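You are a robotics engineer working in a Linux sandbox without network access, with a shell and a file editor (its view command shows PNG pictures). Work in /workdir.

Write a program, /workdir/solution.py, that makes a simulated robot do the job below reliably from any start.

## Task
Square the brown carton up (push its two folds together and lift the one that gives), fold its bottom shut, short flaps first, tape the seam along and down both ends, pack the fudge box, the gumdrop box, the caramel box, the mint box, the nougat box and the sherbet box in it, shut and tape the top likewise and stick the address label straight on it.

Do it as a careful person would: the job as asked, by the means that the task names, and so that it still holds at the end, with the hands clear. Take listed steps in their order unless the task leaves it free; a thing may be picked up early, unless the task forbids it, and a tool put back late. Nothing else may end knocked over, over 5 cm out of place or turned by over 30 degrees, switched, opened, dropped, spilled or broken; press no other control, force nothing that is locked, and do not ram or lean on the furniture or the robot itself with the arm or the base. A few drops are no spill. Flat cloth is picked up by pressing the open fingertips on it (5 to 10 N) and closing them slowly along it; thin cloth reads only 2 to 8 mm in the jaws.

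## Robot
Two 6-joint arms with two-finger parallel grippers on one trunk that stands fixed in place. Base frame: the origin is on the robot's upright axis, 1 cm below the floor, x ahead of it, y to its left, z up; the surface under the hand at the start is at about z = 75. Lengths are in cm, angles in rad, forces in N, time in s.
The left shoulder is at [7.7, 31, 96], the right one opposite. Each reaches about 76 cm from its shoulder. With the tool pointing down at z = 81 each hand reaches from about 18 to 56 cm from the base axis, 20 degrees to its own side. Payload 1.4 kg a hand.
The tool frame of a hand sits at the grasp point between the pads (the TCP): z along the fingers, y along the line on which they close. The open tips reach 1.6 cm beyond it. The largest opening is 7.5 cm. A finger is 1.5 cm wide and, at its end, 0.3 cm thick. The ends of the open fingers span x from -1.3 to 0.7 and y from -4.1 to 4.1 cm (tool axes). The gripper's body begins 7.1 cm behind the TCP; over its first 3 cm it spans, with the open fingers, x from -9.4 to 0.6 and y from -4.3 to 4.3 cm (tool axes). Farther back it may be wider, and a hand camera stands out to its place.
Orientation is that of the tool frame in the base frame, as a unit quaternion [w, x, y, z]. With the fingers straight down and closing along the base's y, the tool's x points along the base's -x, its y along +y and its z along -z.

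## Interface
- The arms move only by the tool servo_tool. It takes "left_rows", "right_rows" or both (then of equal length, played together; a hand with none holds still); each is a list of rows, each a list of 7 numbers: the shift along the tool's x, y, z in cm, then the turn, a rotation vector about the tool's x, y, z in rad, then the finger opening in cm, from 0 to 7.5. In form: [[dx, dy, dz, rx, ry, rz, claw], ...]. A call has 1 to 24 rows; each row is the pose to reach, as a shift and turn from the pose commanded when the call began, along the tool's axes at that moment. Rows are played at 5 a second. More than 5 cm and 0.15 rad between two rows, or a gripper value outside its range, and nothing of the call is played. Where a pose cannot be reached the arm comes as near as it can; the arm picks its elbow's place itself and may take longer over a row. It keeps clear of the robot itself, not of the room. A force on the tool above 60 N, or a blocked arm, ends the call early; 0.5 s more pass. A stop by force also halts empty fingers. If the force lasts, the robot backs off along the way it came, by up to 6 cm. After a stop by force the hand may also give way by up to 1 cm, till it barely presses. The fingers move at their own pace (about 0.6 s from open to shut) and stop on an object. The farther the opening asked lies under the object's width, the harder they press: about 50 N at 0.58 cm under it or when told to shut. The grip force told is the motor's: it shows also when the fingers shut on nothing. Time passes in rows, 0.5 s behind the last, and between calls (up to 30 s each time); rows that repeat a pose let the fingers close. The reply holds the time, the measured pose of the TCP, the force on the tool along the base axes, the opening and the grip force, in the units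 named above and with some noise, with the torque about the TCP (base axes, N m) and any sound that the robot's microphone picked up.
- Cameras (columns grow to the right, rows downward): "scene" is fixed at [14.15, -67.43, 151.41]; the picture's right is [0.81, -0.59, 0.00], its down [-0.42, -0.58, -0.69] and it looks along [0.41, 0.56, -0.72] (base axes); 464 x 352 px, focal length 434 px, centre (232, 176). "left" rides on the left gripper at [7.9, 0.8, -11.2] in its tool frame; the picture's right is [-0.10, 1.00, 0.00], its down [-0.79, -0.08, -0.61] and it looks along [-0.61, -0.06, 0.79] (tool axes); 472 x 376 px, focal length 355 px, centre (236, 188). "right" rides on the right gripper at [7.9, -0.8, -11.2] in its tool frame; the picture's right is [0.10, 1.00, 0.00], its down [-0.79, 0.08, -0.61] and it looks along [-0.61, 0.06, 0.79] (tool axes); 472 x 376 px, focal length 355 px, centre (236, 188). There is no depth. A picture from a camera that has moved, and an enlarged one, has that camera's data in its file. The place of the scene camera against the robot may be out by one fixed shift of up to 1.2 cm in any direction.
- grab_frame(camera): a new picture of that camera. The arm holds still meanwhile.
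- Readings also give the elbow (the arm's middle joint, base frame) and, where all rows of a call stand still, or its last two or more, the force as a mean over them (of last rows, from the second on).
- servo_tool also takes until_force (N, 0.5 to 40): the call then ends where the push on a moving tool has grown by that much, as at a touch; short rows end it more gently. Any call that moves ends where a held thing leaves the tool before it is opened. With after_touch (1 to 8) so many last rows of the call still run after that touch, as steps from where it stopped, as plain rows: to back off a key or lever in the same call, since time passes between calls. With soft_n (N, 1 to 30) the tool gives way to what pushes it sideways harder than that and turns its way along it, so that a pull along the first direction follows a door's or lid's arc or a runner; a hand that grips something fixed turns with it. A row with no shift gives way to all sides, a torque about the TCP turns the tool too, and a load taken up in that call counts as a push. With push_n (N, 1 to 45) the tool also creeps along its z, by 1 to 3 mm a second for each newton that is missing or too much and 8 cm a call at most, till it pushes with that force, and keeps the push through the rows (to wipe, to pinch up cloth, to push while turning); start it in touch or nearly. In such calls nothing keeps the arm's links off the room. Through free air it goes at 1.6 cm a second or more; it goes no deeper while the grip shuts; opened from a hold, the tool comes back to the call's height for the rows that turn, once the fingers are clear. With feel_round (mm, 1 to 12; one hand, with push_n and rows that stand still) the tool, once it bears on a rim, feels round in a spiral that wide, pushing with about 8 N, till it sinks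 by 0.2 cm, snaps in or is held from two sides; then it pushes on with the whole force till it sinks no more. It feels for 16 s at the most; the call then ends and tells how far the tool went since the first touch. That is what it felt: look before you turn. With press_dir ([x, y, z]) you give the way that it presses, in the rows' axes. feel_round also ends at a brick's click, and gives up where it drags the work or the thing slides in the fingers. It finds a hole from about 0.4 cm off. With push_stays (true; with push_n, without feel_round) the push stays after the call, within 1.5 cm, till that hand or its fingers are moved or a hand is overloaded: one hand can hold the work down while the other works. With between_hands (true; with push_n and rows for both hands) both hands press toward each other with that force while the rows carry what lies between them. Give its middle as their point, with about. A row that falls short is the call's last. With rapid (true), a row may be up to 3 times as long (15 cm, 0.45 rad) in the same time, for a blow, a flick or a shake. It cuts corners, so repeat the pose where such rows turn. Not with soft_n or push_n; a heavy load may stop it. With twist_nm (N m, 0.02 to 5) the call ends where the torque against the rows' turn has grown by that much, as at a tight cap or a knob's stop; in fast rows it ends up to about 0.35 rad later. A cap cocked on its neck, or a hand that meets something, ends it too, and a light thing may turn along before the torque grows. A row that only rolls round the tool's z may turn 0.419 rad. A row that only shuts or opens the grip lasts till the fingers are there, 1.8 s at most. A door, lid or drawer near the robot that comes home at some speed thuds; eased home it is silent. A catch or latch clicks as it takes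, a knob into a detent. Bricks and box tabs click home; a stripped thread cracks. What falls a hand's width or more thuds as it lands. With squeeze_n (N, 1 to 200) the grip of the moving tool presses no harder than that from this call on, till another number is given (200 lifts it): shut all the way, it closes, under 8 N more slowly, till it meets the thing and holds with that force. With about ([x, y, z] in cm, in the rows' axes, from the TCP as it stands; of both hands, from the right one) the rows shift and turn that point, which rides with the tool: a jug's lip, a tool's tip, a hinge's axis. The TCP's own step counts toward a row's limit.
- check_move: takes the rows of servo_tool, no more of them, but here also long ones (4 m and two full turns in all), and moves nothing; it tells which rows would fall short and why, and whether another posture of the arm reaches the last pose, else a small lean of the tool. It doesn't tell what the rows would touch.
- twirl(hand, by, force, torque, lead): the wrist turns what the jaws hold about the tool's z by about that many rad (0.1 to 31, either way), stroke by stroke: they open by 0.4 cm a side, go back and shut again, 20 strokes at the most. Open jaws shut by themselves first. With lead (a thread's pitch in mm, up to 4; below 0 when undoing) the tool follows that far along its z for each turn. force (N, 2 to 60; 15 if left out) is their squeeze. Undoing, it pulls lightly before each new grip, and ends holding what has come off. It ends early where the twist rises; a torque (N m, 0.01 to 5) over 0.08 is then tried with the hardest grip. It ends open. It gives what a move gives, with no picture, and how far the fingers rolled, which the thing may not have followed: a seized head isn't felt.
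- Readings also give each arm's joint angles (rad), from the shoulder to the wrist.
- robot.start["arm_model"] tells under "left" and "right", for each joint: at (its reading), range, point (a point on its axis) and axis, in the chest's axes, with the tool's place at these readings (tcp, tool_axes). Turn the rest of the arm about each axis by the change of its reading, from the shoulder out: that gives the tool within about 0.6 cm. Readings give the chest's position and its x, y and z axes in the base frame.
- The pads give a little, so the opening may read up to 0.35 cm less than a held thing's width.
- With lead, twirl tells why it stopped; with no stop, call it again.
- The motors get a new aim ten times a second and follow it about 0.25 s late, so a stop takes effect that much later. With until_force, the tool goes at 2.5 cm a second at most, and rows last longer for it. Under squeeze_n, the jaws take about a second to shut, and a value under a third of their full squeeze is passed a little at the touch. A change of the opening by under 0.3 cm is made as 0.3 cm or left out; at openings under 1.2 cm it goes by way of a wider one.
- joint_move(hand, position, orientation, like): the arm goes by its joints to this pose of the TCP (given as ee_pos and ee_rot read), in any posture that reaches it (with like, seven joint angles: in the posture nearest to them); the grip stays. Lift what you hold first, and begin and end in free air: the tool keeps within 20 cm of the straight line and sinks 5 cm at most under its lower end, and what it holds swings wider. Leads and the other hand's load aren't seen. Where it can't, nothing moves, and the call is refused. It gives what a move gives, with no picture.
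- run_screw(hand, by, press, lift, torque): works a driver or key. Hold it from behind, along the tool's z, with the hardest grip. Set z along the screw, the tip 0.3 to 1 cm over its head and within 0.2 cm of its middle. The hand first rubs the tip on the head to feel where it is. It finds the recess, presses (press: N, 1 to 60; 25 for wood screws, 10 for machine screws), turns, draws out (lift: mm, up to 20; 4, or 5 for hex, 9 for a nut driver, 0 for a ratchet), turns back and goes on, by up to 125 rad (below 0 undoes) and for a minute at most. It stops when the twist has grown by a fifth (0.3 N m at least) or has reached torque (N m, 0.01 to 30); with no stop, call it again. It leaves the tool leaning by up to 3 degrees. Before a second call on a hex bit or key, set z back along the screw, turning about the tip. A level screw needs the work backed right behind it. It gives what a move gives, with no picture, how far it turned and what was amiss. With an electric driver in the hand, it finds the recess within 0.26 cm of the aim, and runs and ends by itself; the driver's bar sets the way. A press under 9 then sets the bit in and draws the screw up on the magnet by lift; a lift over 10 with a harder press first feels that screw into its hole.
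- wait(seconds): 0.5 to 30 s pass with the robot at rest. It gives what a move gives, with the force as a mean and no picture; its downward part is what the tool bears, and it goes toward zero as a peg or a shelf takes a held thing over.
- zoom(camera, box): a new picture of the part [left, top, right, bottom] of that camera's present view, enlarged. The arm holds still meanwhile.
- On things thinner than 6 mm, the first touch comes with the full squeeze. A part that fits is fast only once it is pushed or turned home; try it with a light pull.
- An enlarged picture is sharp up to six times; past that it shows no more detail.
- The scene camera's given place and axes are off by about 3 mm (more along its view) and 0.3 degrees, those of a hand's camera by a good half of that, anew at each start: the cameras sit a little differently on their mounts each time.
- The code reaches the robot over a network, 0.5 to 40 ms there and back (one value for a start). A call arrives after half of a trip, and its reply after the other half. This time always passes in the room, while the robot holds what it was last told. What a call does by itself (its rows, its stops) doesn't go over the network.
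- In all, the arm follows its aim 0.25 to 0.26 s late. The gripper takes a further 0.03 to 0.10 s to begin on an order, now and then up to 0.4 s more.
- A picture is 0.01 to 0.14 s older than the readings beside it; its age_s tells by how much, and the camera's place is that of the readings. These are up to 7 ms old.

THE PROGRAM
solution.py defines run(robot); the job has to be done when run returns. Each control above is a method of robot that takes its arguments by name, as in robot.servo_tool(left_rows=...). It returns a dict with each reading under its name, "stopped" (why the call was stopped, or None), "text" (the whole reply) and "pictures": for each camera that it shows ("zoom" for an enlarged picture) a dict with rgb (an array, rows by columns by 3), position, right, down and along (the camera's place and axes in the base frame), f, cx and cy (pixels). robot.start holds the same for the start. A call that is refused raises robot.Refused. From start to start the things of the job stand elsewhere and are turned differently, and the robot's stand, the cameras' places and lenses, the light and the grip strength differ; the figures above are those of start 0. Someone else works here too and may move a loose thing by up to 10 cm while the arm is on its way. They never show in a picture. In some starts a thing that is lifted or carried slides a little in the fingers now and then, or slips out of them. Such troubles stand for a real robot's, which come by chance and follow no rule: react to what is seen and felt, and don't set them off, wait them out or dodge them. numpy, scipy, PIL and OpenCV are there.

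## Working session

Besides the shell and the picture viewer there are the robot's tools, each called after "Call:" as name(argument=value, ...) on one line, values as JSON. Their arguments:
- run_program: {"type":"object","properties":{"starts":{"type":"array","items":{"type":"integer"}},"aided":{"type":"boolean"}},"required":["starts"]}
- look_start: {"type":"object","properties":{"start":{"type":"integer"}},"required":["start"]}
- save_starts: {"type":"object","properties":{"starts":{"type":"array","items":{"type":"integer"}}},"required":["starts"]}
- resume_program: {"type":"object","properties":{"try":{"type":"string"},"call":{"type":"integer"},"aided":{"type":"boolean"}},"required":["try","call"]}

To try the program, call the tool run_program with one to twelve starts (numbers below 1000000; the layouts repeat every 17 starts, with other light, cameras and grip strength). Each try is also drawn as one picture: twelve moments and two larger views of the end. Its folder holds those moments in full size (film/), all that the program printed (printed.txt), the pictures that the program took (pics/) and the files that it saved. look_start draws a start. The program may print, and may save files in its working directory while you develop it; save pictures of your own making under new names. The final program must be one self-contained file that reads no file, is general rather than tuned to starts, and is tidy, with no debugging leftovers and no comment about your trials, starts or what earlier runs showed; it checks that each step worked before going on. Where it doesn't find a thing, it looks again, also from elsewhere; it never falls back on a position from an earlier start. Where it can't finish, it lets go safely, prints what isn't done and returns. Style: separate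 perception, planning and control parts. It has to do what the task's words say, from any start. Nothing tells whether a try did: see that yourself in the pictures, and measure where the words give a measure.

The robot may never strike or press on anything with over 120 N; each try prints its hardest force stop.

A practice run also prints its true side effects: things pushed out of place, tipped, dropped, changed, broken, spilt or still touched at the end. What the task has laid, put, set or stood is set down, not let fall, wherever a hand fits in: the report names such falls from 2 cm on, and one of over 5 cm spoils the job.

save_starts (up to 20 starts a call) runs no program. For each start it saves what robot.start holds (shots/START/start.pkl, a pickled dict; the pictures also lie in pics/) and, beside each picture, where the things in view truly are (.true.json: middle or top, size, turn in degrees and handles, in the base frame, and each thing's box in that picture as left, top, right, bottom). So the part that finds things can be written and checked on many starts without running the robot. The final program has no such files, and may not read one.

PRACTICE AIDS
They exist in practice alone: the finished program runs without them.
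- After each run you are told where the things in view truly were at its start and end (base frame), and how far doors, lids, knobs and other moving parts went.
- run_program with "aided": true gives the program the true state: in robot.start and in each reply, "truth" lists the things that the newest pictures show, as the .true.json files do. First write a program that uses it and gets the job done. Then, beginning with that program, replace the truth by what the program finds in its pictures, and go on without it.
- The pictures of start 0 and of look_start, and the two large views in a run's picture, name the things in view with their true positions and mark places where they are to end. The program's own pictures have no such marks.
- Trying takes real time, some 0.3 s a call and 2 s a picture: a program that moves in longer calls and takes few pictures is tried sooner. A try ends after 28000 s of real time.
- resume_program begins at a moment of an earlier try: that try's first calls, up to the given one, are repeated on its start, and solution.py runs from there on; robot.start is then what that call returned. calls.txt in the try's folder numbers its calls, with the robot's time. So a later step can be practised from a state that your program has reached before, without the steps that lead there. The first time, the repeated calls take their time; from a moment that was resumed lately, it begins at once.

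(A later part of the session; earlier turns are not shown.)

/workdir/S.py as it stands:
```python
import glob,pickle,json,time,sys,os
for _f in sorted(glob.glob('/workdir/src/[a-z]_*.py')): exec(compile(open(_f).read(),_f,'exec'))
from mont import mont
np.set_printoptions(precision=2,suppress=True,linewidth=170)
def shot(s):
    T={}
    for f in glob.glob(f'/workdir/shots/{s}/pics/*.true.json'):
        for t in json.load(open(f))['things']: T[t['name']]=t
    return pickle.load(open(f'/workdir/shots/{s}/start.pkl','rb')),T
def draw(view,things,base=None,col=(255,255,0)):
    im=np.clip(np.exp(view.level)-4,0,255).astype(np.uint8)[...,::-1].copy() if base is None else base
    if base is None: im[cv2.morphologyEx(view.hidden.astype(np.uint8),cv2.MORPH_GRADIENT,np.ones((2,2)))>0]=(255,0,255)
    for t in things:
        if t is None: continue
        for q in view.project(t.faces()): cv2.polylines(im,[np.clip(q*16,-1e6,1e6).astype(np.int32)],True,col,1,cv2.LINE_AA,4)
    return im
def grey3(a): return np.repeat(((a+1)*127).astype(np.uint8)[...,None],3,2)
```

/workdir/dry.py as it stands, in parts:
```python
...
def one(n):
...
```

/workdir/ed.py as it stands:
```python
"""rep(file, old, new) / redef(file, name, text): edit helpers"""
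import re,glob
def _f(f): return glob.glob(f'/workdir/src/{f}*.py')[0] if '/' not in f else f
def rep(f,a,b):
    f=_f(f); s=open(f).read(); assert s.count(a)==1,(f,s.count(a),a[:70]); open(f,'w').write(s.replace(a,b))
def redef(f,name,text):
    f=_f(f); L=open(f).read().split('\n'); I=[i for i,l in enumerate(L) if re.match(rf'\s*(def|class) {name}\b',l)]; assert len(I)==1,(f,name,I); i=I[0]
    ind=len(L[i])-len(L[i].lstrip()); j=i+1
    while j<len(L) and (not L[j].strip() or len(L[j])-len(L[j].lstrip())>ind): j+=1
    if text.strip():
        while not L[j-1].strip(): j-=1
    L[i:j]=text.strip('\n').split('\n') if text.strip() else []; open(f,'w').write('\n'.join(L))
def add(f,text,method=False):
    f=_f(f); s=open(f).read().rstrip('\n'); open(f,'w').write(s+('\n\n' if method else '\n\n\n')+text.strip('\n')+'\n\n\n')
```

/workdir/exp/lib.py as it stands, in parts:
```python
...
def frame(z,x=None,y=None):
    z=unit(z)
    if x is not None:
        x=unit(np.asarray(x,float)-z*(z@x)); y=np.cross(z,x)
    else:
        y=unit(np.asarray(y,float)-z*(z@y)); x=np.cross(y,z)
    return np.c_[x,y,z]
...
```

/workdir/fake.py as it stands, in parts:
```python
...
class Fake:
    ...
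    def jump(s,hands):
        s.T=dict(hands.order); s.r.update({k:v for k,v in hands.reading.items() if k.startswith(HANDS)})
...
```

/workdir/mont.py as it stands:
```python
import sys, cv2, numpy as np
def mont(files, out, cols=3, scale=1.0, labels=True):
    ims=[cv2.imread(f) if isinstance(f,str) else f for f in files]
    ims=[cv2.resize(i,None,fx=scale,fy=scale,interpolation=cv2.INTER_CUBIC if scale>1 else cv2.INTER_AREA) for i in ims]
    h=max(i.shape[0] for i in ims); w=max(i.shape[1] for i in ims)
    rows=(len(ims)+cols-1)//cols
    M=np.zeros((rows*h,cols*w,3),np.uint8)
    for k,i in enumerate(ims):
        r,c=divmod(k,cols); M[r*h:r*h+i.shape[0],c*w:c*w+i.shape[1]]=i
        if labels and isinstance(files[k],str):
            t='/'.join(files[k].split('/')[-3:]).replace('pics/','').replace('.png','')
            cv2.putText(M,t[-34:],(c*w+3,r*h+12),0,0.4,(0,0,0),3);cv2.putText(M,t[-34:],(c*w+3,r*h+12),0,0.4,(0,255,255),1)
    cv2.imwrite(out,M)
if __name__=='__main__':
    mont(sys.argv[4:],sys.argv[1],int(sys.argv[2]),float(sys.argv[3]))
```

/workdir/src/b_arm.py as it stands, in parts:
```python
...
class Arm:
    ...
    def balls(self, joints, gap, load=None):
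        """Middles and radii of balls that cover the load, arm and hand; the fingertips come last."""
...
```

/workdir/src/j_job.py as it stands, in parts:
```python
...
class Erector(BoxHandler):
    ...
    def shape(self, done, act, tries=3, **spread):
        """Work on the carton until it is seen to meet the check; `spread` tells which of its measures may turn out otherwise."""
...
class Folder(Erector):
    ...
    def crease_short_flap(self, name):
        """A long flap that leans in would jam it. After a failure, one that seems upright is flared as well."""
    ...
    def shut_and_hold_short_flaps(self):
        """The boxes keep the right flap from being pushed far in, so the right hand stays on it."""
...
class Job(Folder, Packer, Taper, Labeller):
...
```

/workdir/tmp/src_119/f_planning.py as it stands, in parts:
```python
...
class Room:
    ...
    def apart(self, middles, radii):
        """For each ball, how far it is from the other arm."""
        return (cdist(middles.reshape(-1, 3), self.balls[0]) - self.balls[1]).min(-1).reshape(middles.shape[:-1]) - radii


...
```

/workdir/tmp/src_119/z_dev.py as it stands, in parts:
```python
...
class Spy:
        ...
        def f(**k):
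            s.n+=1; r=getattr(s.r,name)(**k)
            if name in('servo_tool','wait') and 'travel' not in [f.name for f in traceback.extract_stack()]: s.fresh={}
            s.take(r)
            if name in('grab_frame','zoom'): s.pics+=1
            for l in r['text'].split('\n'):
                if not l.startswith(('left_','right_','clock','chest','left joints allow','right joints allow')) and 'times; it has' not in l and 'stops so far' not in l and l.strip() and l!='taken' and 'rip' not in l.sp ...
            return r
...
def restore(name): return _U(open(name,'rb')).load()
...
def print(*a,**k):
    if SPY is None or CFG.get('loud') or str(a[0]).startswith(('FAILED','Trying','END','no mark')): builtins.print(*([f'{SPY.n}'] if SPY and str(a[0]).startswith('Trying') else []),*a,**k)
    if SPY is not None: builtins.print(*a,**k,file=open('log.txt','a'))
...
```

```bash
cd /workdir && ./show fold_short_top_flaps top_spot shut_and_hold_short_flaps push_short_flaps plan_short_push shape 2>&1 | cut -c1-200; cat runs/122_start198/printed.txt | tail; ls -la --time-style=full-iso runs/122_start198 | tail -22
```

```text
# j_job.py
    def fold_short_top_flaps(self):
        self.set_on_spot(self.top_spot)
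        for name in 'RL':
            self.crease_short_flap(name)
        self.shape(lambda carton: carton.L > 75 and self.hands.holding_down['right'], self.shut_and_hold_short_flaps, L=12, R=12)
# j_job.py
    def shut_and_hold_short_flaps(self):
        """The boxes keep the right flap from being pushed far in, so the right hand stays on it."""
        hands, shut = self.hands, replace(self.place.carton, L=90, R=94)
        if hands.holding_down['right']:
            self.lift_off('right', 11)
            self.place.carton = replace(self.place.carton, R=sprung_back(shut.R))
        arm, room = hands.arm['left'], self.room(self.place.carton)
        to_come = [*plan_pinch(arm, 'F', folding(shut, 'F', self.CREASE), room),
                   *plan_flap_press(arm, 'left', replace(shut, F=sprung_back(self.CREASE)), 'F', room)]
        room = replace(room, balls=arm.swept(to_come, PINCH_GAP)).plus(shut.sweep('F'), spare=0.8)
        aims = self.push_short_flaps(self.OVERBEND, shut.R, -3.8, room)
        hands.move(left=aims['left'][-2::-1], step=1.5)
        self.place.carton = shut
        if hands.fingertip('right')[2] > shut.table + shut.top + 2:
            raise Trouble('the right flap does not go down')
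        hands.holding_down['right'] = True
# j_job.py
    def push_short_flaps(self, left, right, across=0., last_room=None):
        """Both at once, so that the carton stays put; gives the aims of each hand, which stays at the last."""
        hands, carton = self.hands, self.place.carton
        angles = np.minimum(np.linspace(min(carton.L, carton.R, 70) + 18, left, 6)[:, None], (left, right))
        states, room = [carton] + [replace(carton, L=now[0], R=now[1]) for now in angles], self.room(carton)
        tools, left_aims = self.plan_push('left', 'L', states, [room] * len(states), 0)
        rooms = [replace(room, balls=hands.arm['left'].swept(tool)) for tool in tools]
        if last_room:
            rooms[-1] = replace(last_room, balls=tuple(map(np.concatenate, zip(rooms[-1].balls, last_room.balls))))
        aims = {'left': left_aims, 'right': self.plan_push('right', 'R', states, rooms, across)[1]}
        hands.grip(left=0, right=0)
        self.give_way('left', aims['right'][:1])
        for hand in ('right', 'left'):
            hands.travel(hand, aims[hand][0], self.room())
        hands.move(**{hand: aims[hand][1:] for hand in HANDS}, step=1, turn=0.1)
        hands.wait(6)
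        return aims
# j_job.py
    def shape(self, done, act, tries=3, **spread):
        """Work on the carton until it is seen to meet the check; `spread` tells which of its measures may turn out otherwise."""
        def attempt():
            try:
                act()
            except NoWay:
                self.let_go()
                self.make_room()
                raise

        seen = [self.place.carton]
        self.until(lambda: done(self.place.carton), attempt,
                   lambda: seen.append(self.eyes.look_at_carton(or_else=seen[-1:], **spread)), tries)
-rw-r--r--   1 agent agent      56 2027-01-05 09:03:48.756634720 +0000 mark16.json
-rw-r--r--   1 agent agent 4755149 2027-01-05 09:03:48.755176743 +0000 mark16.pkl
-rw-r--r--   1 agent agent      55 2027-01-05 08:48:41.676546946 +0000 mark2.json
-rw-r--r--   1 agent agent 4753831 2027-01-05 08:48:41.675138484 +0000 mark2.pkl
-rw-r--r--   1 agent agent      55 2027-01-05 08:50:15.211212077 +0000 mark3.json
-rw-r--r--   1 agent agent 4754055 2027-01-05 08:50:15.209657286 +0000 mark3.pkl
-rw-r--r--   1 agent agent      55 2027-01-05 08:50:50.728243031 +0000 mark4.json
-rw-r--r--   1 agent agent 4754117 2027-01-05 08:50:50.727143927 +0000 mark4.pkl
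-rw-r--r--   1 agent agent      55 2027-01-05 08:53:22.900850693 +0000 mark5.json
-rw-r--r--   1 agent agent 4754255 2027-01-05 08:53:22.899150346 +0000 mark5.pkl
-rw-r--r--   1 agent agent      54 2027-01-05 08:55:08.220608533 +0000 mark6.json
-rw-r--r--   1 agent agent 4754308 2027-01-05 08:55:08.219154788 +0000 mark6.pkl
-rw-r--r--   1 agent agent      57 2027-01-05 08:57:38.353111146 +0000 mark7.json
-rw-r--r--   1 agent agent 4797103 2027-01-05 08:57:38.351161120 +0000 mark7.pkl
-rw-r--r--   1 agent agent      56 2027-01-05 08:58:15.714654850 +0000 mark8.json
-rw-r--r--   1 agent agent 4754712 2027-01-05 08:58:15.711162696 +0000 mark8.pkl
-rw-r--r--   1 agent agent      55 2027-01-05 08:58:47.008278752 +0000 mark9.json
-rw-r--r--   1 agent agent 4754716 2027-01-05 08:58:47.007164016 +0000 mark9.pkl
drwxr-xr-x   2 agent agent   20480 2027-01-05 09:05:37.426379766 +0000 pics
-rw-r--r--   1 agent agent   39090 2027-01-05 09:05:36.305468834 +0000 plays.pkl
-rw-r--r--   1 agent agent       0 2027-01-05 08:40:54.507118780 +0000 printed.txt
-rw-r--r--   1 agent agent  197235 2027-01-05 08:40:54.167980288 +0000 solution.py
```

```bash
cd /workdir && grep -n "top_spot" src/*.py; ./show set_on_spot choose_spots work_spots make_room plan_push slide_standing shift_standing 2>&1 | cut -c1-200; diff <(sed -n '/^def work_spots/,/^def /p' tmp/src_119/g_plans.py) <(sed -n '/^def work_spots/,/^def /p' src/g_plans.py)
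```

```text
src/j_job.py:12:        self.spot = self.packing_spot = self.top_spot = None
src/j_job.py:98:        self.spot, self.top_spot = (plan_closing_spot(self.hands.arm, self.place, upright) for upright in (False, True))
src/j_job.py:718:        self.set_on_spot(self.top_spot)
src/j_job.py:793:        self.fold_long_flap('N', self.top_spot, self.press_near_flap)
src/j_job.py:957:        spot, slips = self.top_spot if self.place.carton.contents else self.spot, iter((2.2, 3, np.inf, np.inf, np.inf))
src/j_job.py:1021:            self.set_on_spot(self.top_spot.moved_to(self.top_spot.frame @ shift(-4)))
# j_job.py
    def set_on_spot(self, spot):
        leeway = iter(((2, 3), (2, 3), (2.5, 4), (2.5, 4), (3.5, 5), (8, 15)))
        self.shape(lambda carton: carton.is_near(spot, *next(leeway)), lambda: self.bring_toward(spot), 5, x=2, y=2, yaw=5)
# j_job.py
    def make_room(self):
        """Take the boxes that lie close to the carton farther off, as far as that can be done."""
        carton = self.place.carton
        for name, box in list(self.place.boxes.items()):
            if distance_to([carton], box.ground()).min() < 9:
                with contextlib.suppress(NoWay):
                    self.eyes.look_at_box(name)
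                    self.park_box(name, busy_ground((carton, (-28, 28), (-21, 21)), (self.spot, (-25, 19), (-14, 14)), self.packing_area()))
# j_job.py
    def plan_push(self, hand, name, states, rooms, across):
        """The poses of a push on a short flap, and the aims that give it the force needed."""
        tools = plan_flap_push(self.hands.arm[hand], hand, name, states, rooms, across)
        return tools, np.array([self.hands.pressing(hand, tool, force * state.flap_frame(name)[:3, 1])
                                for tool, force, state in zip(tools, (0, 1, 3, 3, 3, 3, 3.5), states)])
# j_job.py
    def shift_standing(self, plan, goal, squeeze):
        """Between two fingertips, which at the end make up for what they have lagged."""
        hands, carton = self.hands, self.place.carton
        paths, aims = self.take_between_tips(plan, goal, squeeze)
        targets = {hand: goal.point(apply(inverse(carton.frame), hands.fingertip(hand))[0], -SIDE[hand] * (goal.width / 2 + CARD), 0)
                   for hand in HANDS}
        hands.move(**aims, step=0.7)
        lags = {hand: pose((targets[hand] - hands.fingertip(hand)) * [1, 1, 0]) for hand in HANDS}
        self.place.carton = carton.moved_to(goal.frame)
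        hands.move(**{hand: lags[hand] @ aims[hand][-1] for hand in HANDS}, step=0.7)
        hands.move(**{hand: lags[hand] @ paths[hand][-2:] for hand in HANDS}, step=0.7)
```

```bash
cd /workdir && for d in runs/11[5-9]_* runs/122_*; do s=${d##*start}; echo -n "$(basename $d) L$((s%17)) "; awk '/^#16/{p=1} p' $d/log.txt | grep -B1 -m1 "take_flap" | head -1 | sed 's/.*| T/T/' | cut -c1-24; echo; done 2>/dev/null | grep "T(" | sort -k2,2V | awk '{printf "%s %s %s; ", $2,$1,$3} NR%4==0{print ""}' | sed 's/_start/:/g'
```

```text
L0 115:153 T(46.2,-5.7,-38); L0 117:170 T(48.8,-7.3,-38); L0 118:187 T(48.0,-6.6,-35); L1 115:154 T(46.4,-6.3,-38); 
L1 119:188 T(46.3,-6.5,-38); L1 122:171 T(47.5,-6.9,-37); L1 122:188 T(46.6,-6.8,-39); L2 115:155 T(45.1,-1.6,-38); 
L2 117:172 T(45.6,-3.4,-39); L2 119:189 T(41.6,-5.6,-42); L3 115:156 T(46.5,-2.1,-34); L3 117:173 T(43.1,-10.8,-38); 
L3 118:173 T(42.8,-10.7,-38); L3 119:173 T(43.6,-11.3,-39); L3 119:190 T(44.0,-10.7,-41); L3 122:173 T(43.9,-11.2,-38); 
L4 115:140 T(43.7,-6.2,-43); L4 115:157 T(43.5,-8.1,-44); L4 118:174 T(44.8,-6.5,-40); L4 119:191 T(43.7,-6.3,-42); 
L5 116:158 T(46.3,-6.8,-41); L5 117:175 T(46.9,-6.4,-39); L5 118:175 T(46.8,-6.4,-39); L5 119:192 T(45.4,-6.1,-37); 
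L6 115:142 T(45.7,-7.1,-42); L6 116:159 T(45.2,-6.5,-40); L6 117:176 T(46.9,-6.8,-36); L6 118:142 T(45.2,-7.0,-41); 
L6 119:142 T(45.6,-7.1,-41); L6 119:193 T(45.3,-9.6,-40); L6 122:142 T(45.3,-6.7,-41); L6 122:193 T(46.4,-6.5,-37); 
L7 117:177 T(42.9,-6.4,-43); L7 122:194 T(43.0,-15.1,-47); L8 116:161 T(43.3,-6.7,-41); L8 117:178 T(44.6,-6.3,-41); 
L8 119:195 T(44.5,-5.7,-37); L9 116:162 T(45.1,-5.9,-40); L9 117:179 T(46.1,-6.8,-40); L9 118:179 T(46.1,-6.8,-39); 
L9 122:196 T(46.4,-5.3,-36); L10 116:163 T(47.6,-6.9,-38); L10 117:180 T(46.9,-6.2,-35); L10 122:197 T(47.4,-6.3,-36); 
L11 116:164 T(43.6,-14.4,-46); L11 117:181 T(43.8,-10.3,-45); L11 122:198 T(44.5,-15.6,-47); L12 116:165 T(39.9,-3.0,-33); 
L12 118:182 T(46.1,-7.1,-39); L12 122:199 T(46.1,-7.3,-42); L13 116:166 T(46.0,-6.3,-40); L13 118:183 T(47.5,-6.9,-36); 
L13 122:200 T(46.0,-6.1,-38); L14 115:133 T(47.3,-10.7,-44); L14 116:167 T(50.0,-8.9,-36); L14 118:184 T(49.4,-8.4,-36); 
L14 122:201 T(48.1,-12.4,-40); L15 115:151 T(44.1,-4.1,-42); L15 116:168 T(43.3,-3.8,-40); L15 118:185 T(44.3,-4.1,-38); 
L16 115:152 T(45.6,-7.7,-36); L16 116:169 T(46.9,-6.7,-35); L16 118:186 T(45.7,-8.3,-38); 
```

```bash
cd /workdir && ./show plan_closing_spot plan_flap_push 2>&1 | cut -c1-200; sed -n 85,112p src/j_job.py | cut -c1-200; grep -h "spot" runs/122_start19[48]/log.txt | head
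```

```text
# g_plans.py
def plan_closing_spot(arms, place, upright):
    """Where one end of the carton is folded shut and taped, within good reach of both hands."""
    spots, merit = rate_work_spots(arms, place, upright)
    return spots.moved_to(spots.frame[best_of(merit - 0.004 * np.hypot(spots.x - 42, spots.y + 7), 'tape the carton on the table')])
# g_plans.py
def plan_flap_push(arm, hand, name, states, rooms, across=0.):
    """Poses in which a shut fingertip hovers before a short flap, and then has it in each later state of the carton."""
    frames = [states[0].flap_frame(name, getattr(states[0], name) - 22)] + [state.flap_frame(name) for state in states[1:]]
    points = [apply(frame, [0, -0.35, 6.6]) + states[0].way(0, across, 0) for frame in frames]
    return plan_stroke(arm, points, [room.plus(state.blocks()) for room, state in zip(rooms, states)],
                       states[0].way(-0.5 * SIDE[hand], 0, -1))
        hands.travel(OTHER[hand], REST[OTHER[hand]], self.room())
        hands.grip(**{hand: gap})
        hands.travel(hand, tool, self.room())

    def nudge(self, hand, goal, tools):
        """Push a thing to its goal, as planned; gives that goal."""
        self.hover_alone(hand, tools[0], 0)
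        self.hands.lower(hand, tools[1], [2.5, 0])
        self.hands.move(**{hand: tools[2:]}, step=0.8)
        return goal

    def survey(self):
        self.eyes.survey()
        self.spot, self.top_spot = (plan_closing_spot(self.hands.arm, self.place, upright) for upright in (False, True))
        self.packing_spot = plan_packing_spot(self.hands.arm, self.place)

    def clear_hands(self):
        for hand in HANDS:
            self.hands.travel(hand, REST[hand], self.room())


class BoxHandler(Worker):
    """Moves the boxes of sweets."""
    BEAR = 3.5      # how hard a fingertip presses on a box: it is of thin card

    def room_round(self, box):
        """The light carton gets a wide berth, as a mere brush would shift it or bend a flap."""
        carton = self.place.carton
```

```bash
cd /workdir && export PYTHONPATH=$PYTHONPATH:.:tmp OMP_NUM_THREADS=1 OPENBLAS_NUM_THREADS=1; cat dryr.py; cat > tmp/ts.py <<'E'
from S import *
import glob,sys
for m in sorted(glob.glob('runs/11[5-9]*/mark16.pkl')+glob.glob('runs/122*/mark16.pkl'), key=lambda m:int(m.split('start')[1].split('/')[0])%17):
    J=restore(m)[0]; n=int(m.split('start')[1].split('/')[0])
    g=lambda c:'(%.0f,%.0f,%.0f)'%(c.frame[0,3],c.frame[1,3],np.degrees(np.arctan2(c.frame[1,0],c.frame[0,0])))
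    if n%17 in (3,7,11,12,14): print(n%17,m.split('/')[1],g(J.spot),g(J.top_spot),g(J.packing_spot))
E
python tmp/ts.py
```

```text
"""dryr.py markfile: kinematic run of the present build from a saved mark"""
import sys; A=sys.argv[1:]; sys.argv=sys.argv[:1]
from dry import *
for x in open('tmp/extras').read().split(): exec(compile(open(x).read(),x,'exec'),S.__dict__)
J,first=restore(A[0])[:2]; S.JOB=J; R=Fake(13); J.hands.robot=R; N=Job(R)
for a,b in ((J,N),(J.hands,N.hands),(J.eyes,N.eyes),(J.place,N.place)): a.__dict__.update({**b.__dict__,**a.__dict__})
R.jump(J.hands); S.print=print if len(A)>1 else S.print
for what,step in J.steps()[first:]:
    t0=time.time(); step(); print(what,f'{time.time()-t0:.0f}s',*OUT,end=' | '); del OUT[:]
3 119_start173 (42,-6,-41) (44,-11,-42) (43,6,-29)
3 118_start173 (42,-6,-40) (44,-11,-42) (43,6,-29)
3 115_start156 (45,-11,-45) (46,-2,-33) (44,6,-31)
3 119_start190 (42,-6,-40) (44,-11,-42) (43,6,-29)
3 117_start173 (42,-6,-40) (44,-11,-42) (43,6,-29)
3 122_start173 (42,-6,-41) (44,-11,-42) (43,6,-29)
7 117_start177 (42,-6,-40) (42,-6,-40) (43,6,-28)
7 122_start194 (42,-6,-40) (43,-16,-45) (43,7,-27)
11 116_start164 (40,-6,-42) (44,-16,-45) (42,8,-26)
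11 117_start181 (41,-6,-42) (44,-11,-43) (43,8,-26)
11 122_start198 (41,-6,-42) (44,-16,-46) (43,8,-25)
12 118_start182 (42,-6,-41) (45,-6,-39) (44,6,-30)
12 116_start165 (42,-6,-41) (45,-6,-39) (43,6,-29)
12 122_start199 (42,-6,-41) (45,-6,-38) (43,6,-29)
14 115_start133 (44,-11,-42) (48,-10,-38) (44,8,-29)
14 116_start167 (45,-12,-44) (48,-10,-38) (44,8,-29)
14 118_start184 (45,-12,-44) (48,-8,-37) (44,8,-29)
14 122_start201 (45,-12,-46) (48,-12,-40) (43,7,-27)
```

```bash
cd /workdir && ./show rate_work_spots best_of plan_stroke 2>&1 | cut -c1-220
```

```text
# g_plans.py
def rate_work_spots(arms, place, upright):
    """Where the carton stands on the table and the gun can go along all of its seam, and the merit of each spot.

    The seam points just past the left shoulder, so that the left arm can reach along the gun's far side.
    """
    shoulder = place_of(arms['left'].base)
    x, y, past = grid(np.arange(40, 53, 1), np.arange(-20, 15, 1.5), [1, 3, 5, 8])
    yaw = bearing([x - shoulder[0], y - shoulder[1]]) + past
    spots = Carton(x, y, place.table, yaw, place.carton.scale, corner=90, L=-16 * upright, lying=False, other_end_shut=upright)
    wall, grasp = spots.end + Gun.ROLLER_RADIUS, HANGING_GRASP
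    stations = ((wall + 4, -TAB, FIRST_DIP), (wall + 2, 3, FIRST_DIP), (0, 3, 75), (-wall, 3, LAST_DIP), (-wall, 1 - TAB, LAST_DIP + 1))
    paths = np.stack([gun_on_seam(spots, along, spots.top + up, dip) @ grasp for along, up, dip in stations], 1)
    room = room_of(place, place.carton, place.gun, *place.boxes.values())
    ground = spots.patch((-12.5, 12.5), (-9, 9))
    return spots, (rate_paths(arms['right'], paths, room, 2.2, 0, gun_load(grasp)) - 0.02 * np.abs(past - 5)
                   + 0.06 * np.minimum(place.inside_edges(ground).min(1), 1.5)
                   + 0.04 * np.minimum(distance_to([place.label, place.board], ground).min(1), 8))
# f_planning.py
def best_of(comfort, what):
    if not np.isfinite(comfort).any():
        raise NoWay(f'there is no way to {what}')
    return int(np.argmax(comfort))
# f_planning.py
def plan_stroke(arm, points, rooms, pointing, gap=0., steadiness=3.):
    """Poses that lead the fingertip through the points, each clear of its room, with little turning."""
    attitudes = ATTITUDES[ATTITUDES[:, :3, 2] @ unit(pointing) > 0.1]
    stages = []
    for point, room in zip(points, rooms):
        joints, margins = arm.solve(fingertip_at(point, attitudes))
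        index = np.flatnonzero(margins > 0.04)
        clearance = room.clearances(*arm.balls(joints[index], gap))[:, :-2].min(-1, initial=0.8)
        index, clearance = index[clearance > -0.8], clearance[clearance > -0.8]
        if not len(index):
            raise Trouble('the fingertip cannot get to where it has to push')
        worth = 4 * np.minimum(margins[index], 0.3) + 2 * clearance + 4 * np.minimum(clearance, 0) + 0.7 * attitudes[index, :3, 2] @ unit(pointing)
        best = np.argsort(-worth)[:900]
        stages.append((joints[index[best]], worth[best]))
    total, steps = stages[0][1], []
    for (before, _), (after, worth) in zip(stages, stages[1:]):
        options = total[:, None] - steadiness * cdist(before, after, 'sqeuclidean')
        total = options.max(0) + worth
        steps.append(options.argmax(0))
    picks = [total.argmax()]
    for step in steps[::-1]:
        picks.append(step[picks[-1]])
    return arm.tool(np.array([joints[pick] for (joints, _), pick in zip(stages, picks[::-1])]))
```

```bash
cd /workdir && export PYTHONPATH=$PYTHONPATH:.:tmp OMP_NUM_THREADS=1 OPENBLAS_NUM_THREADS=1; time timeout 200 python dryr.py runs/122_start198/mark16.pkl 2>&1 | tail -5 | cut -c1-600; grep -v "let_go\|draw_back\|sync" runs/122_start194/log.txt | awk '/^#10/{p=1} /^#16/{p=0} p' | grep -v " \. " | cut -c1-200 | head -60
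```

```text
fold the short top flaps 3s | fold the long top flaps 2s | tape the top 1s | stick the label on 2s | put the tape gun back 0s | take the hands clear 0s | 
#10 spread the top @700 1s
   705 fudge (51.3,39.4,-166) [8.1 5.3 3.5] (array([-0.4, -0.2, -0.1]), 3, [5.4, 8.3, 3.5])
   732 gripped [(5.33, 2.5), (7.5, 0.0)]
  742 see(42.9,6.2,-30) c90 N3 F-4 L-18 | T(42.9,6.7,-30) t0 c88 ft-2 lt-16
   742 in: f[ 7.7  3.5 -2.7]2/0
#11 pack the fudge @742 2s
   747 gumdrop (23.4,27.0,-111) [8.2 5.2 2.9] (array([-0.5, -0.1, -0. ]), -1, [5.2, 8.1, 2.9])
   752 gumdrop (23.4,26.9,-109) [8.1 5.2 2.9] (array([-0.5, -0.2, -0. ]), 1, [5.2, 8.1, 2.9])
   763 gumdrop (31.2,24.1,-113) [8.1 5.2 2.9] (array([-0.4, -0.1, -0. ]), 0, [5.2, 8.1, 2.9])
   789 gripped [(5.3, 3.7), (7.5, 0.0)]
   [793] stopped in row 12 (left hand): the held thing left the tool; the commanded pose is now the measured one
Trying again: a move was cut short (stopped in row 12 (left hand): the held thing left the tool; the commanded pose is now the measured one)
   806 gumdrop (42.1,-0.9,59) [7.6 4.9 2.7] (array([ 0.8, -2.2, -0.1]), -85, [5.2, 8.1, 2.9])
  809 see(42.7,6.4,-31) c90 N3 F-4 L-18 | T(42.9,6.7,-30) t0 c88 ft-2 lt-16
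   809 in: f[ 7.7  3.5 -2.8]2/0 g[ 1.4 -5.4 -3.2]-6/3
#12 pack the gumdr @809 7s
   814 caramel (35.4,39.7,18) [7.8 5.2 3.4] (array([-0.3, -0.2, -0. ]), 0, [5.2, 7.8, 3.3])
   838 gripped [(5.15, 4.6), (7.5, 0.1)]
  848 see(43.0,6.5,-29) c90 N2 F-3 L-18 | T(42.9,6.7,-30) t0 c88 ft-2 lt-16
   848 in: f[ 7.7  3.5 -2.8]2/0 g[ 1.4 -5.4 -3.2]-6/3 c[-1.2 -3.5 -0.2]-1/4
#13 pack the caram @848 3s
   853 mint (60.7,20.0,174) [7.3 4.7 2.3] (array([-0.3, -0.3, -0.1]), 1, [4.7, 7.3, 2.3])
   877 gripped [(4.8, 3.9), (7.5, 0.1)]
   [879] heard: thud
   [879] stopped in row 13 (left hand): the held thing left the tool; the commanded pose is now the measured one
Trying again: a move was cut short (stopped in row 13 (left hand): the held thing left the tool; the commanded pose is now the measured one)
   899 mint (55.6,14.3,154) [7.2 4.7 2.3] (array([-0.6,  0.3, -0.1]), 1, [4.7, 7.3, 2.3])
   904 mint (56.0,14.0,153) [7.3 4.7 2.3] (array([-0.2, -0.1, -0.1]), 0, [4.7, 7.3, 2.3])
   915 mint (46.8,21.2,154) [7.3 4.7 2.3] (array([-0.3, -0.1, -0.1]), 1, [4.7, 7.3, 2.3])
   920 mint (46.8,21.1,153) [7.3 4.7 2.3] (array([-0.2, -0.2, -0.1]), 0, [4.7, 7.3, 2.3])
   960 gripped [(4.74, 3.0), (7.5, 0.1)]
   968 mint (45.0,22.4,174) [7.2 4.7 2.3] (array([-0.3, -0.2, -0.1]), 1, [4.7, 7.3, 2.3])
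   973 mint (45.0,22.5,174) [7.3 4.7 2.3] (array([-0.3, -0.1, -0.1]), 1, [4.7, 7.3, 2.3])
   995 gripped [(4.62, 3.7), (7.5, 0.0)]
   1006 mint (39.9,39.6,-164) [7.3 4.7 2.3] None
   1030 gripped [(4.62, 4.8), (7.5, 0.0)]
  1040 see(42.9,5.7,-29) c90 F-4 L-18 | T(42.8,6.1,-29) t0 c88 ft-2 lt-16
   1040 in: f[ 7.8  3.5 -2.8]2/0 g[ 1.3 -5.3 -3.2]-6/3 c[-1.2 -3.3 -0.2]-2/3 m[ 8.2 -2.6 -1.7]-2/150
#14 pack the mint  @1040 15s
   1045 nougat (42.9,30.3,-179) [8.3 4.6 2.9] (array([ 0. , -0.3, -0. ]), 0, [4.6, 8.3, 2.9])
   1071 gripped [(4.46, 3.9), (7.5, 0.0)]
  1081 see(42.8,5.9,-29) c90 F-3 L-18 | T(42.8,6.1,-29) t0 c88 ft-2 lt-16
   1081 in: f[ 7.8  3.5 -2.8]2/0 g[ 1.3 -5.4 -3.2]-6/3 c[-1.5 -4.6 -0.2]1/3 m[ 8.2 -2.6 -1.7]-2/150 n[-2.1  3.1 -3.2]-0/4
#15 pack the nouga @1081 2s
   1086 sherbet (53.2,29.0,178) [7.5 5.  3.1] (array([-0.3, -0.2, -0. ]), 0, [5.0, 7.5, 3.1])
   1110 gripped [(4.96, 4.0), (7.5, 0.1)]
  1120 see(42.8,5.7,-29) c90 F-4 L-18 | T(42.8,6.1,-29) t0 c88 ft-2 lt-16
   1120 in: f[ 7.8  3.5 -2.8]2/0 g[ 1.3 -5.4 -3.2]-6/3 c[-1.5 -4.6 -0.2]1/3 m[ 8.2 -2.6 -1.7]-1/150 n[-2.1  3.1 -3.2]-0/4 s[7.8 3.4 0.6]-0/0
real	0m8.236s
user	0m6.870s
sys	0m1.367s
```

```bash
cd /workdir && export PYTHONPATH=$PYTHONPATH:.:tmp OMP_NUM_THREADS=1 OPENBLAS_NUM_THREADS=1; ls runs/122_start198/look1*.pkl; cat > tmp/h198.py <<'E'
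import sys; sys.argv=sys.argv[:1]
from dry import *
import resource, faulthandler; faulthandler.dump_traceback_later(100,exit=True)
J,first=restore('runs/122_start198/mark16.pkl')[:2]; S.JOB=J; R=Fake(13); J.hands.robot=R; N=Job(R)
for a,b in ((J,N),(J.hands,N.hands),(J.eyes,N.eyes),(J.place,N.place)): a.__dict__.update({**b.__dict__,**a.__dict__})
R.jump(J.hands)
L=restore('runs/122_start198/look0992.pkl'); J.place.carton=L[3]
J.crease_short_flap('L')
L=restore('runs/122_start198/look1008.pkl'); print(L[3]); J.place.carton=L[3]
t0=time.time(); J.shut_and_hold_short_flaps(); print(time.time()-t0, resource.getrusage(resource.RUSAGE_SELF).ru_maxrss/1e3,'MB',OUT)
E
timeout 200 python tmp/h198.py 2>&1 | tail -20 | cut -c1-400; sed -n 1,166p src/z_dev.py | grep -n "def run" 
```

```text
runs/122_start198/look1008.pkl
Traceback (most recent call last):
  File "/workdir/tmp/h198.py", line 7, in <module>
    L=restore('runs/122_start198/look0992.pkl'); J.place.carton=L[3]
                                                                ~^^^
KeyError: 3
136:def run(robot):
```

```bash
cd /workdir && sed -n 1,166p src/z_dev.py | cut -c1-260
```

```text
# ---- development harness (not in the final build) ----
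import pickle, time, traceback
np.set_printoptions(precision=2, suppress=True, linewidth=160)
class Spy:
    def __init__(s, robot):
        s.r=robot; s.start=robot.start; s.Refused=robot.Refused; s.n=0; s.truth={}; s.fresh={}; s.log=[]; s.take(robot.start); s.said=set(); s.pics=0
    def take(s, r):
        s.last=r
        if 'truth' in r: s.fresh.update({t['name']:t for t in r['truth']}); s.truth.update(s.fresh)
    def __getattr__(s, name):
        def f(**k):
            s.n+=1; r=getattr(s.r,name)(**k)
            if name in('servo_tool','wait') and 'travel' not in [f.name for f in traceback.extract_stack()]: s.fresh={}
            s.take(r)
            if name in('grab_frame','zoom'): s.pics+=1
            for l in r['text'].split('\n'):
                if not l.startswith(('left_','right_','clock','chest','left joints allow','right joints allow')) and 'times; it has' not in l and 'stops so far' not in l and l.strip() and l!='taken' and 'rip' not in l.split(): print(f'   [{s.n}]',l[:140])
            return r
        return f
import json, os, sys
CFG=json.load(open('/workdir/dev.json'))
WALLS={'front':(0,8.65),'back':(0,-8.65),'left':(-12.2,0),'right':(12.2,0)}
def true_carton(F):
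    """middle, yaw, tilt, angles from the true state"""
    g=lambda n:F.get('brown carton '+n); A={n.split()[2][0]+n.split()[3][0]:t['now'] for n,t in F.items() if 'now' in t and n.startswith('brown')}
    th=A.get('rw',A.get('lw',180-A.get('bw',np.nan))); A['rw']=th; th=90 if np.isnan(th) else th; P,Q=[],[]
    for w,(x,y) in WALLS.items():
        c=np.array([x-y*cos(th),y*sin(th),0]); t=F.get('brown carton') if w=='front' else g(w+' wall'); d=np.array([np.sign(y),0,0]) if y else np.sign(x)*np.array([cos(th),-sin(th),0])
        if t: P.append(c); Q.append(t['centre'])
        for e,s in (('bottom',-1),('top',1)):
            t=g(f'{w} {e} flap')
            if t: p=c+[0,0,s*(4.7 if x else 5.07)]; P+=[p,p+8*s*d]; Q+=[t['pivot'],np.array(t['pivot'])+8*np.array(t['axis'])]
    if len(P)<3: return None
    P,Q=np.array(P,float),np.array(Q,float); R=Rotation.align_vectors(Q-Q.mean(0),P-P.mean(0))[0].as_matrix()
    true_carton.R=R
    return Q.mean(0)-R@P.mean(0),wrap(bearing(R[:,0])+90,180)-90,np.degrees(np.arccos(min(1,abs(R[2,2])))),A
def tc(tag=''):
    t=true_carton(SPY.fresh)
    if t is None: return tag+' (no truth)'
    m,yaw,tilt,A=t; m=apply(JOB.dev['G'],m); end='t' if JOB.place.carton.other_end_shut else 'b'
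    return f"{tag} T({m[0]:.1f},{m[1]:.1f},{yaw+bearing(JOB.dev['G'][:3,0]):.0f}) t{tilt:.0f} c{A.get('rw',A.get('lw',0)):.0f} "+' '.join(f'{k}{v:.0f}' for k,v in sorted(A.items()) if k[1]!='w' and abs(v)>1.5 and (k[1]==end or abs(v-90)>4))
def dbg(tag='',size=50,at=None):
    v=JOB.eyes.close_up(JOB.place.carton.point(0,0,12) if at is None else at,size); cv2.imwrite(f'dbg{SPY.n:04d}.png',np.clip(np.exp(v.level)-4,0,255).astype(np.uint8)[...,::-1] if 'zoom' not in SPY.last['pictures'] else SPY.last['pictures']['zoom']['rgb'][...
    if tag!='': print('  ',SPY.n,tc(str(tag)))
def lag(tag='',hs=HANDS):
    h=JOB.hands; R=JOB.place.carton.frame[:3,:3]; F=lambda v,n=1:' '.join(f'{x:.{n}f}' for x in v)
    print('  ',SPY.n,tag,*[f"| {k[0]} tip {F(apply(inverse(JOB.place.carton.frame),h.fingertip(k)))} lag {F((apply(h.order[k],FINGERTIP)-apply(h.read_pose(k),FINGERTIP))@R)} F {F(np.array(h.reading[k+'_contact_force'])@R,0)} g{h.opening(k):.1f}/{h.reading[k+'_
def _wrap(cls,name,after):
    f=getattr(cls,name)
    def g(s,*a,**k):
        r=f(s,*a,**k); after(s,r,*a); return r
    setattr(cls,name,g)
def _seen(s,c,*a):
    if CFG.get('v',1) and 'G' in JOB.dev: print(f"  {SPY.n} see({c.x:.1f},{c.y:.1f},{c.yaw:.0f}) c{c.corner:.0f} "+' '.join(f'{n}{getattr(c,n):.0f}' for n in FLAPS if abs(getattr(c,n))>1.5),tc('|'))
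_wrap(Eyes,'look_at_carton',_seen)
SHOTS=[]
_wrap(Eyes,'shoot',lambda s,r,*a:SHOTS.append(r))
def _logged(name):
    f=getattr(Eyes,name)
    def g(s,*a,**k):
        import copy
        del SHOTS[:]; before=copy.deepcopy(s.place); r=None
        try: r=f(s,*a,**k); return r
        finally:
            if SPY: save(f'look{SPY.n:04d}.pkl',dict(name=name,before=before,a=a,k=k,shots=SHOTS,r=r,truth=SPY.fresh,cal=s.calibration,G=JOB.dev.get('G')))
    setattr(Eyes,name,g)
for _n in ('look_at_carton','look_at_box','look_at_gun','look_at_label','look_at_laid_label','look_at_tape','look_at_roller'): _logged(_n)
def _surveyed(s,r):
    t=SPY.truth.get('brown carton'); c=s.place.carton; JOB.dev['gun0']=SPY.truth.get('red tape gun')
    if t: m=apply(pose(t['centre'])@rot_z(t['yaw']),[8.5,0,0]); m[2]=t['foot_top_z'][0]; JOB.dev['G']=c.frame@inverse(pose(m)@rot_z(t['yaw']))
_wrap(Eyes,'survey',_surveyed)
class _P(pickle.Pickler):
    def persistent_id(s,o):
        if isinstance(o,Spy): return 'SPY'
        if isinstance(o,type) and globals().get(o.__name__) is o: return o.__name__
class _U(pickle.Unpickler):
    def persistent_load(s,p): return globals()[p]
def save(name,o): _P(open(name,'wb')).dump(o)
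def restore(name): return _U(open(name,'rb')).load()
SPY=None
import builtins
def print(*a,**k):
    if SPY is None or CFG.get('loud') or str(a[0]).startswith(('FAILED','Trying','END','no mark')): builtins.print(*([f'{SPY.n}'] if SPY and str(a[0]).startswith('Trying') else []),*a,**k)
    if SPY is not None: builtins.print(*a,**k,file=open('log.txt','a'))
def summary():
    T=SPY.truth; J=JOB; dbg('',40); t=true_carton(SPY.fresh) or true_carton(T); l=T['address label']; g=T.get('red tape gun'); g0=J.dev.get('gun0')
    print('END',tc(),'label',np.round(apply(inverse(pose(t[0])@rot_z(t[1])),l['centre']),1),'%.1f'%wrap(l['yaw']+90-t[1],180),l['foot_top_z'],'gun',g0 and (np.subtract(g['centre'],g0['centre']).round(1),g['yaw']-g0['yaw']))
def gun_in_hand(tag):
    J=JOB; h=J.hands; dbg('',50,h.tool('right')[:3,3]-8*UP); t=SPY.fresh.get('red tape gun')
    if t and 'handles' in t:
        F=inverse(h.tool('right')@inverse(J.grasp))@J.dev['G']; print('  ',SPY.n,tag,'gun centre',(apply(F,t['centre'])-[15.35,1.69,0]).round(1),'handle',apply(F,t['handles'][0]).round(1),'roller',J.roller().round(1),tc())
def _around(cls,name,before=None,after=None):
    f=getattr(cls,name)
    def g(s,*a,**k):
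        on=SPY is not None and 'G' in JOB.dev
        if on and before: before(s,*a)
        r=f(s,*a,**k)
        if on and after: after(s,r,*a)
        return r
    setattr(cls,name,g)
_around(Taper,'tape_first_half',lambda s:gun_in_hand('start'),lambda s,r:gun_in_hand('half'))
_around(Taper,'tape_second_half',None,lambda s,r:gun_in_hand('end'))
_around(Taper,'roll',None,lambda s,r,*st:print('     ',SPY.n,np.round(st[-1],1),s.roller().round(1)))
_around(Eyes,'look_at_roller',None,lambda s,r,*a:gun_in_hand('seen %s'%r.round(1)))
_mv=Hands.move
def _move(s,*a,**k):
    who=sys._getframe(1); tag=f'{who.f_code.co_name}:{who.f_lineno-who.f_code.co_firstlineno}'
    if SPY is not None and who.f_code.co_name in CFG.get('split',[]):
        hs=[h for h in HANDS if h in k]
        for i in range(len(np.reshape(k[hs[0]],(-1,4,4)))):
            _mv(s,*a,**{**k,**{h:np.reshape(k[h],(-1,4,4))[i] for h in hs}}); lag(f'. {tag}/{i}',hs); dbg('   =')
            with contextlib.suppress(Exception): print('        ',tips())
        return
    try: return _mv(s,*a,**k)
    finally:
        if SPY is not None and 'G' in JOB.dev and who.f_code.co_name!='roll':
            lag('. '+tag,[h for h in HANDS if h in k or s.busy(h)])
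            if {f.name for f in traceback.extract_stack()}&set(CFG.get('trace',[])): dbg('   =')
Hands.move=_move
PLAYS=[]
def _travelled(s,r,h,*a):
    if s.load[h] is None: PLAYS.append((h,s.ordered_joints(h),s.ideal[h].solve(s.sent[h])[0],s.joints(h))); save('plays.pkl',PLAYS)
_around(Hands,'travel',None,_travelled)
_around(Hands,'grip',None,lambda s,r,*a:a and print('  ',SPY.n,'gripped',[(s.opening(h),s.reading[h+'_finger_force']) for h in HANDS]))
_around(Hands,'aim_anew',lambda s,h,o:print('  ',SPY.n,'sync',h,place_of(s.order[h]-s.read_pose(h)).round(1)))
def _lab(s,l,*a):
    t=SPY.fresh.get('address label'); print('  ',SPY.n,'label (%.1f,%.1f,%.1f) b%.0f'%(l.x,l.y,l.yaw,l.bent),t and (apply(JOB.dev['G'],t['centre']).round(1),t['yaw']+90,t['foot_top_z']))
_around(Eyes,'look_at_laid_label',None,_lab); _around(Eyes,'look_at_label',None,_lab)
def _box(s,b,n):
    t=SPY.fresh.get(n+' box'); print('  ',SPY.n,n,'(%.1f,%.1f,%.0f)'%(b.x,b.y,b.yaw),b.size.round(1),t and ((place_of(b.middle)-apply(JOB.dev['G'],t['centre'])).round(1),round(wrap(b.yaw-t['yaw']-90,180)),t['size']))
_around(Eyes,'look_at_box',None,_box)
def _packed(s,r,n):
    c=true_carton(SPY.fresh)
    if c: print('  ',SPY.n,'in:',*[f"{k[0]}{np.round(apply(inverse(pose(c[0])@rot_z(c[1])),t['centre']),1)}{wrap(t['yaw']+90-c[1],180):.0f}/{t['tilt']}" for k in BOXES for t in [SPY.fresh.get(k+' box')] if t and k not in s.place.boxes])
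_around(Packer,'pack',None,_packed)
def run(robot):
    global SPY,JOB
    SPY=Spy(robot); first=0; key=lambda r:[r['clock'],r['left_ee_pos'],r['right_ee_pos']]
    if robot.start['clock']>0:
        import glob
        for f in sorted(glob.glob('/workdir/runs/*/mark*.json'))[::-1]:
            k=json.load(open(f))
            if abs(k[0]-robot.start['clock'])<4 and np.allclose(k[1:],key(robot.start)[1:],atol=.5): break
        else: print('no mark',key(robot.start)); return
        JOB,first,SPY.n,T=restore(f[:-4]+'pkl'); SPY.truth={**T,**SPY.truth}; N=Job(SPY)
        JOB.hands.__dict__.setdefault('sent',dict(JOB.hands.order))
        for a,b in ((JOB,N),(JOB.hands,N.hands),(JOB.eyes,N.eyes),(JOB.place,N.place)): a.__dict__.update({**b.__dict__,**a.__dict__})
    else: JOB=Job(SPY); JOB.dev={}
    for i,(what,step) in enumerate(JOB.steps()):
        if i<first: continue
        t0=time.process_time()
        try: step()
        except Exception as e:
            print('FAILED',what,SPY.n,repr(e),' < '.join(f'{f.name}:{f.lineno}' for f in traceback.extract_tb(e.__traceback__)[::-1][:5])); save('fail.pkl',JOB)
            if 'G' in JOB.dev: dbg('end')
            return
        print(f'#{i} {what[:14]} @{SPY.n} {time.process_time()-t0:.0f}s'); save(f'mark{i}.pkl',(JOB,i+1,SPY.n,SPY.truth)); json.dump(key(JOB.hands.reading),open(f'mark{i}.json','w'))
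        if i>=CFG.get('until',99): return
    if 'G' in JOB.dev: summary()


def tips():
    t=true_carton(SPY.fresh); h=JOB.hands
    return ' '.join(str(np.round(h.fingertip(k)[2]-JOB.place.table,1)) for k in HANDS)+' z%.1f'%(apply(JOB.dev['G'],t[0])[2]-JOB.place.table)+' inK '+' '.join(str(np.round(true_carton.R.T@(apply(inverse(JOB.dev['G']),h.fingertip(k))-t[0]),1)) for k in HANDS)
```

```bash
cd /workdir && export PYTHONPATH=$PYTHONPATH:.:tmp OMP_NUM_THREADS=1 OPENBLAS_NUM_THREADS=1; sed -i "s/L\[3\]/L['r']/g" tmp/h198.py; timeout 200 python tmp/h198.py 2>&1 | tail -20 | cut -c1-400; free -m; df -h /workdir /tmp | cat; cat /sys/fs/cgroup/memory.max /sys/fs/cgroup/memory.peak 2>/dev/null; cat /sys/fs/cgroup/memory.events 2>/dev/null; dmesg 2>/dev/null | tail -3
```

```text
Carton(x=np.float64(44.470361231012106), y=np.float64(-15.746607644614171), table=np.float64(74.45002146893114), yaw=np.float64(-49.977781719892334), scale=np.float64(1.0036273129809903), corner=np.float64(89.57304668269383), N=np.float64(1.2535632373283017), R=np.float64(22.142945171055167), F=np.float64(-3.3994163610357218), L=np.float64(25.74226183139004), lying=False, other_end_shut=True, cont
1.4995474815368652 978.564 MB []
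               total        used        free      shared  buff/cache   available
Mem:            3984         426        2967          13         882        3558
Swap:              0           0           0
Filesystem      Size  Used Avail Use% Mounted on
/dev/vda        252G   40G   42G  49% /
/dev/vda        252G   40G   42G  49% /
```

```bash
cd /workdir && export PYTHONPATH=$PYTHONPATH:.:tmp OMP_NUM_THREADS=1 OPENBLAS_NUM_THREADS=1; cp -r src tmp/src_122; python - <<'E'
from ed import *
rep('f_','''        return (cdist(middles.reshape(-1, 3), self.balls[0]) - self.balls[1]).min(-1).reshape(middles.shape[:-1]) - radii
''','''        points = middles.reshape(-1, 3)
        gaps = [(cdist(part, self.balls[0]) - self.balls[1]).min(-1) for part in np.array_split(points, len(points) // 1000 + 1)]
        return np.concatenate(gaps).reshape(middles.shape[:-1]) - radii
''')
E
cat > tmp/mem.py <<'E'
import sys; A=sys.argv[1:]; sys.argv=sys.argv[:1]
from dry import *
import tracemalloc, types
tracemalloc.start(); PK={}
def wrapf(n,f):
    def g(*a,**k):
        tracemalloc.reset_peak(); c=tracemalloc.get_traced_memory()[0]
        try: return f(*a,**k)
        finally: PK[n]=max(PK.get(n,0),(tracemalloc.get_traced_memory()[1]-c)/1e6)
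    return g
for n,f_ in list(S.__dict__.items()):
    if isinstance(f_,types.FunctionType) and n.startswith(('plan_','viewpoints')): S.__dict__[n]=wrapf(n,f_)
for n in A: print(one(int(n)))
print({k:int(v) for k,v in sorted(PK.items(),key=lambda kv:-kv[1]) if v>20})
E
timeout 400 python tmp/mem.py 0 11 | cut -c1-900
```

```text
0 (45,-16,-48) 30s real
11 (41,-6,-42) 30s real
{'plan_transfer': 97, 'plan_gun_rest': 61, 'plan_rolling_spot': 47, 'plan_flap_press': 32, 'plan_squaring_spot': 31, 'plan_hold': 28, 'plan_touch': 28, 'plan_turn': 22, 'plan_flap_push': 21, 'plan_stroke': 21}
```

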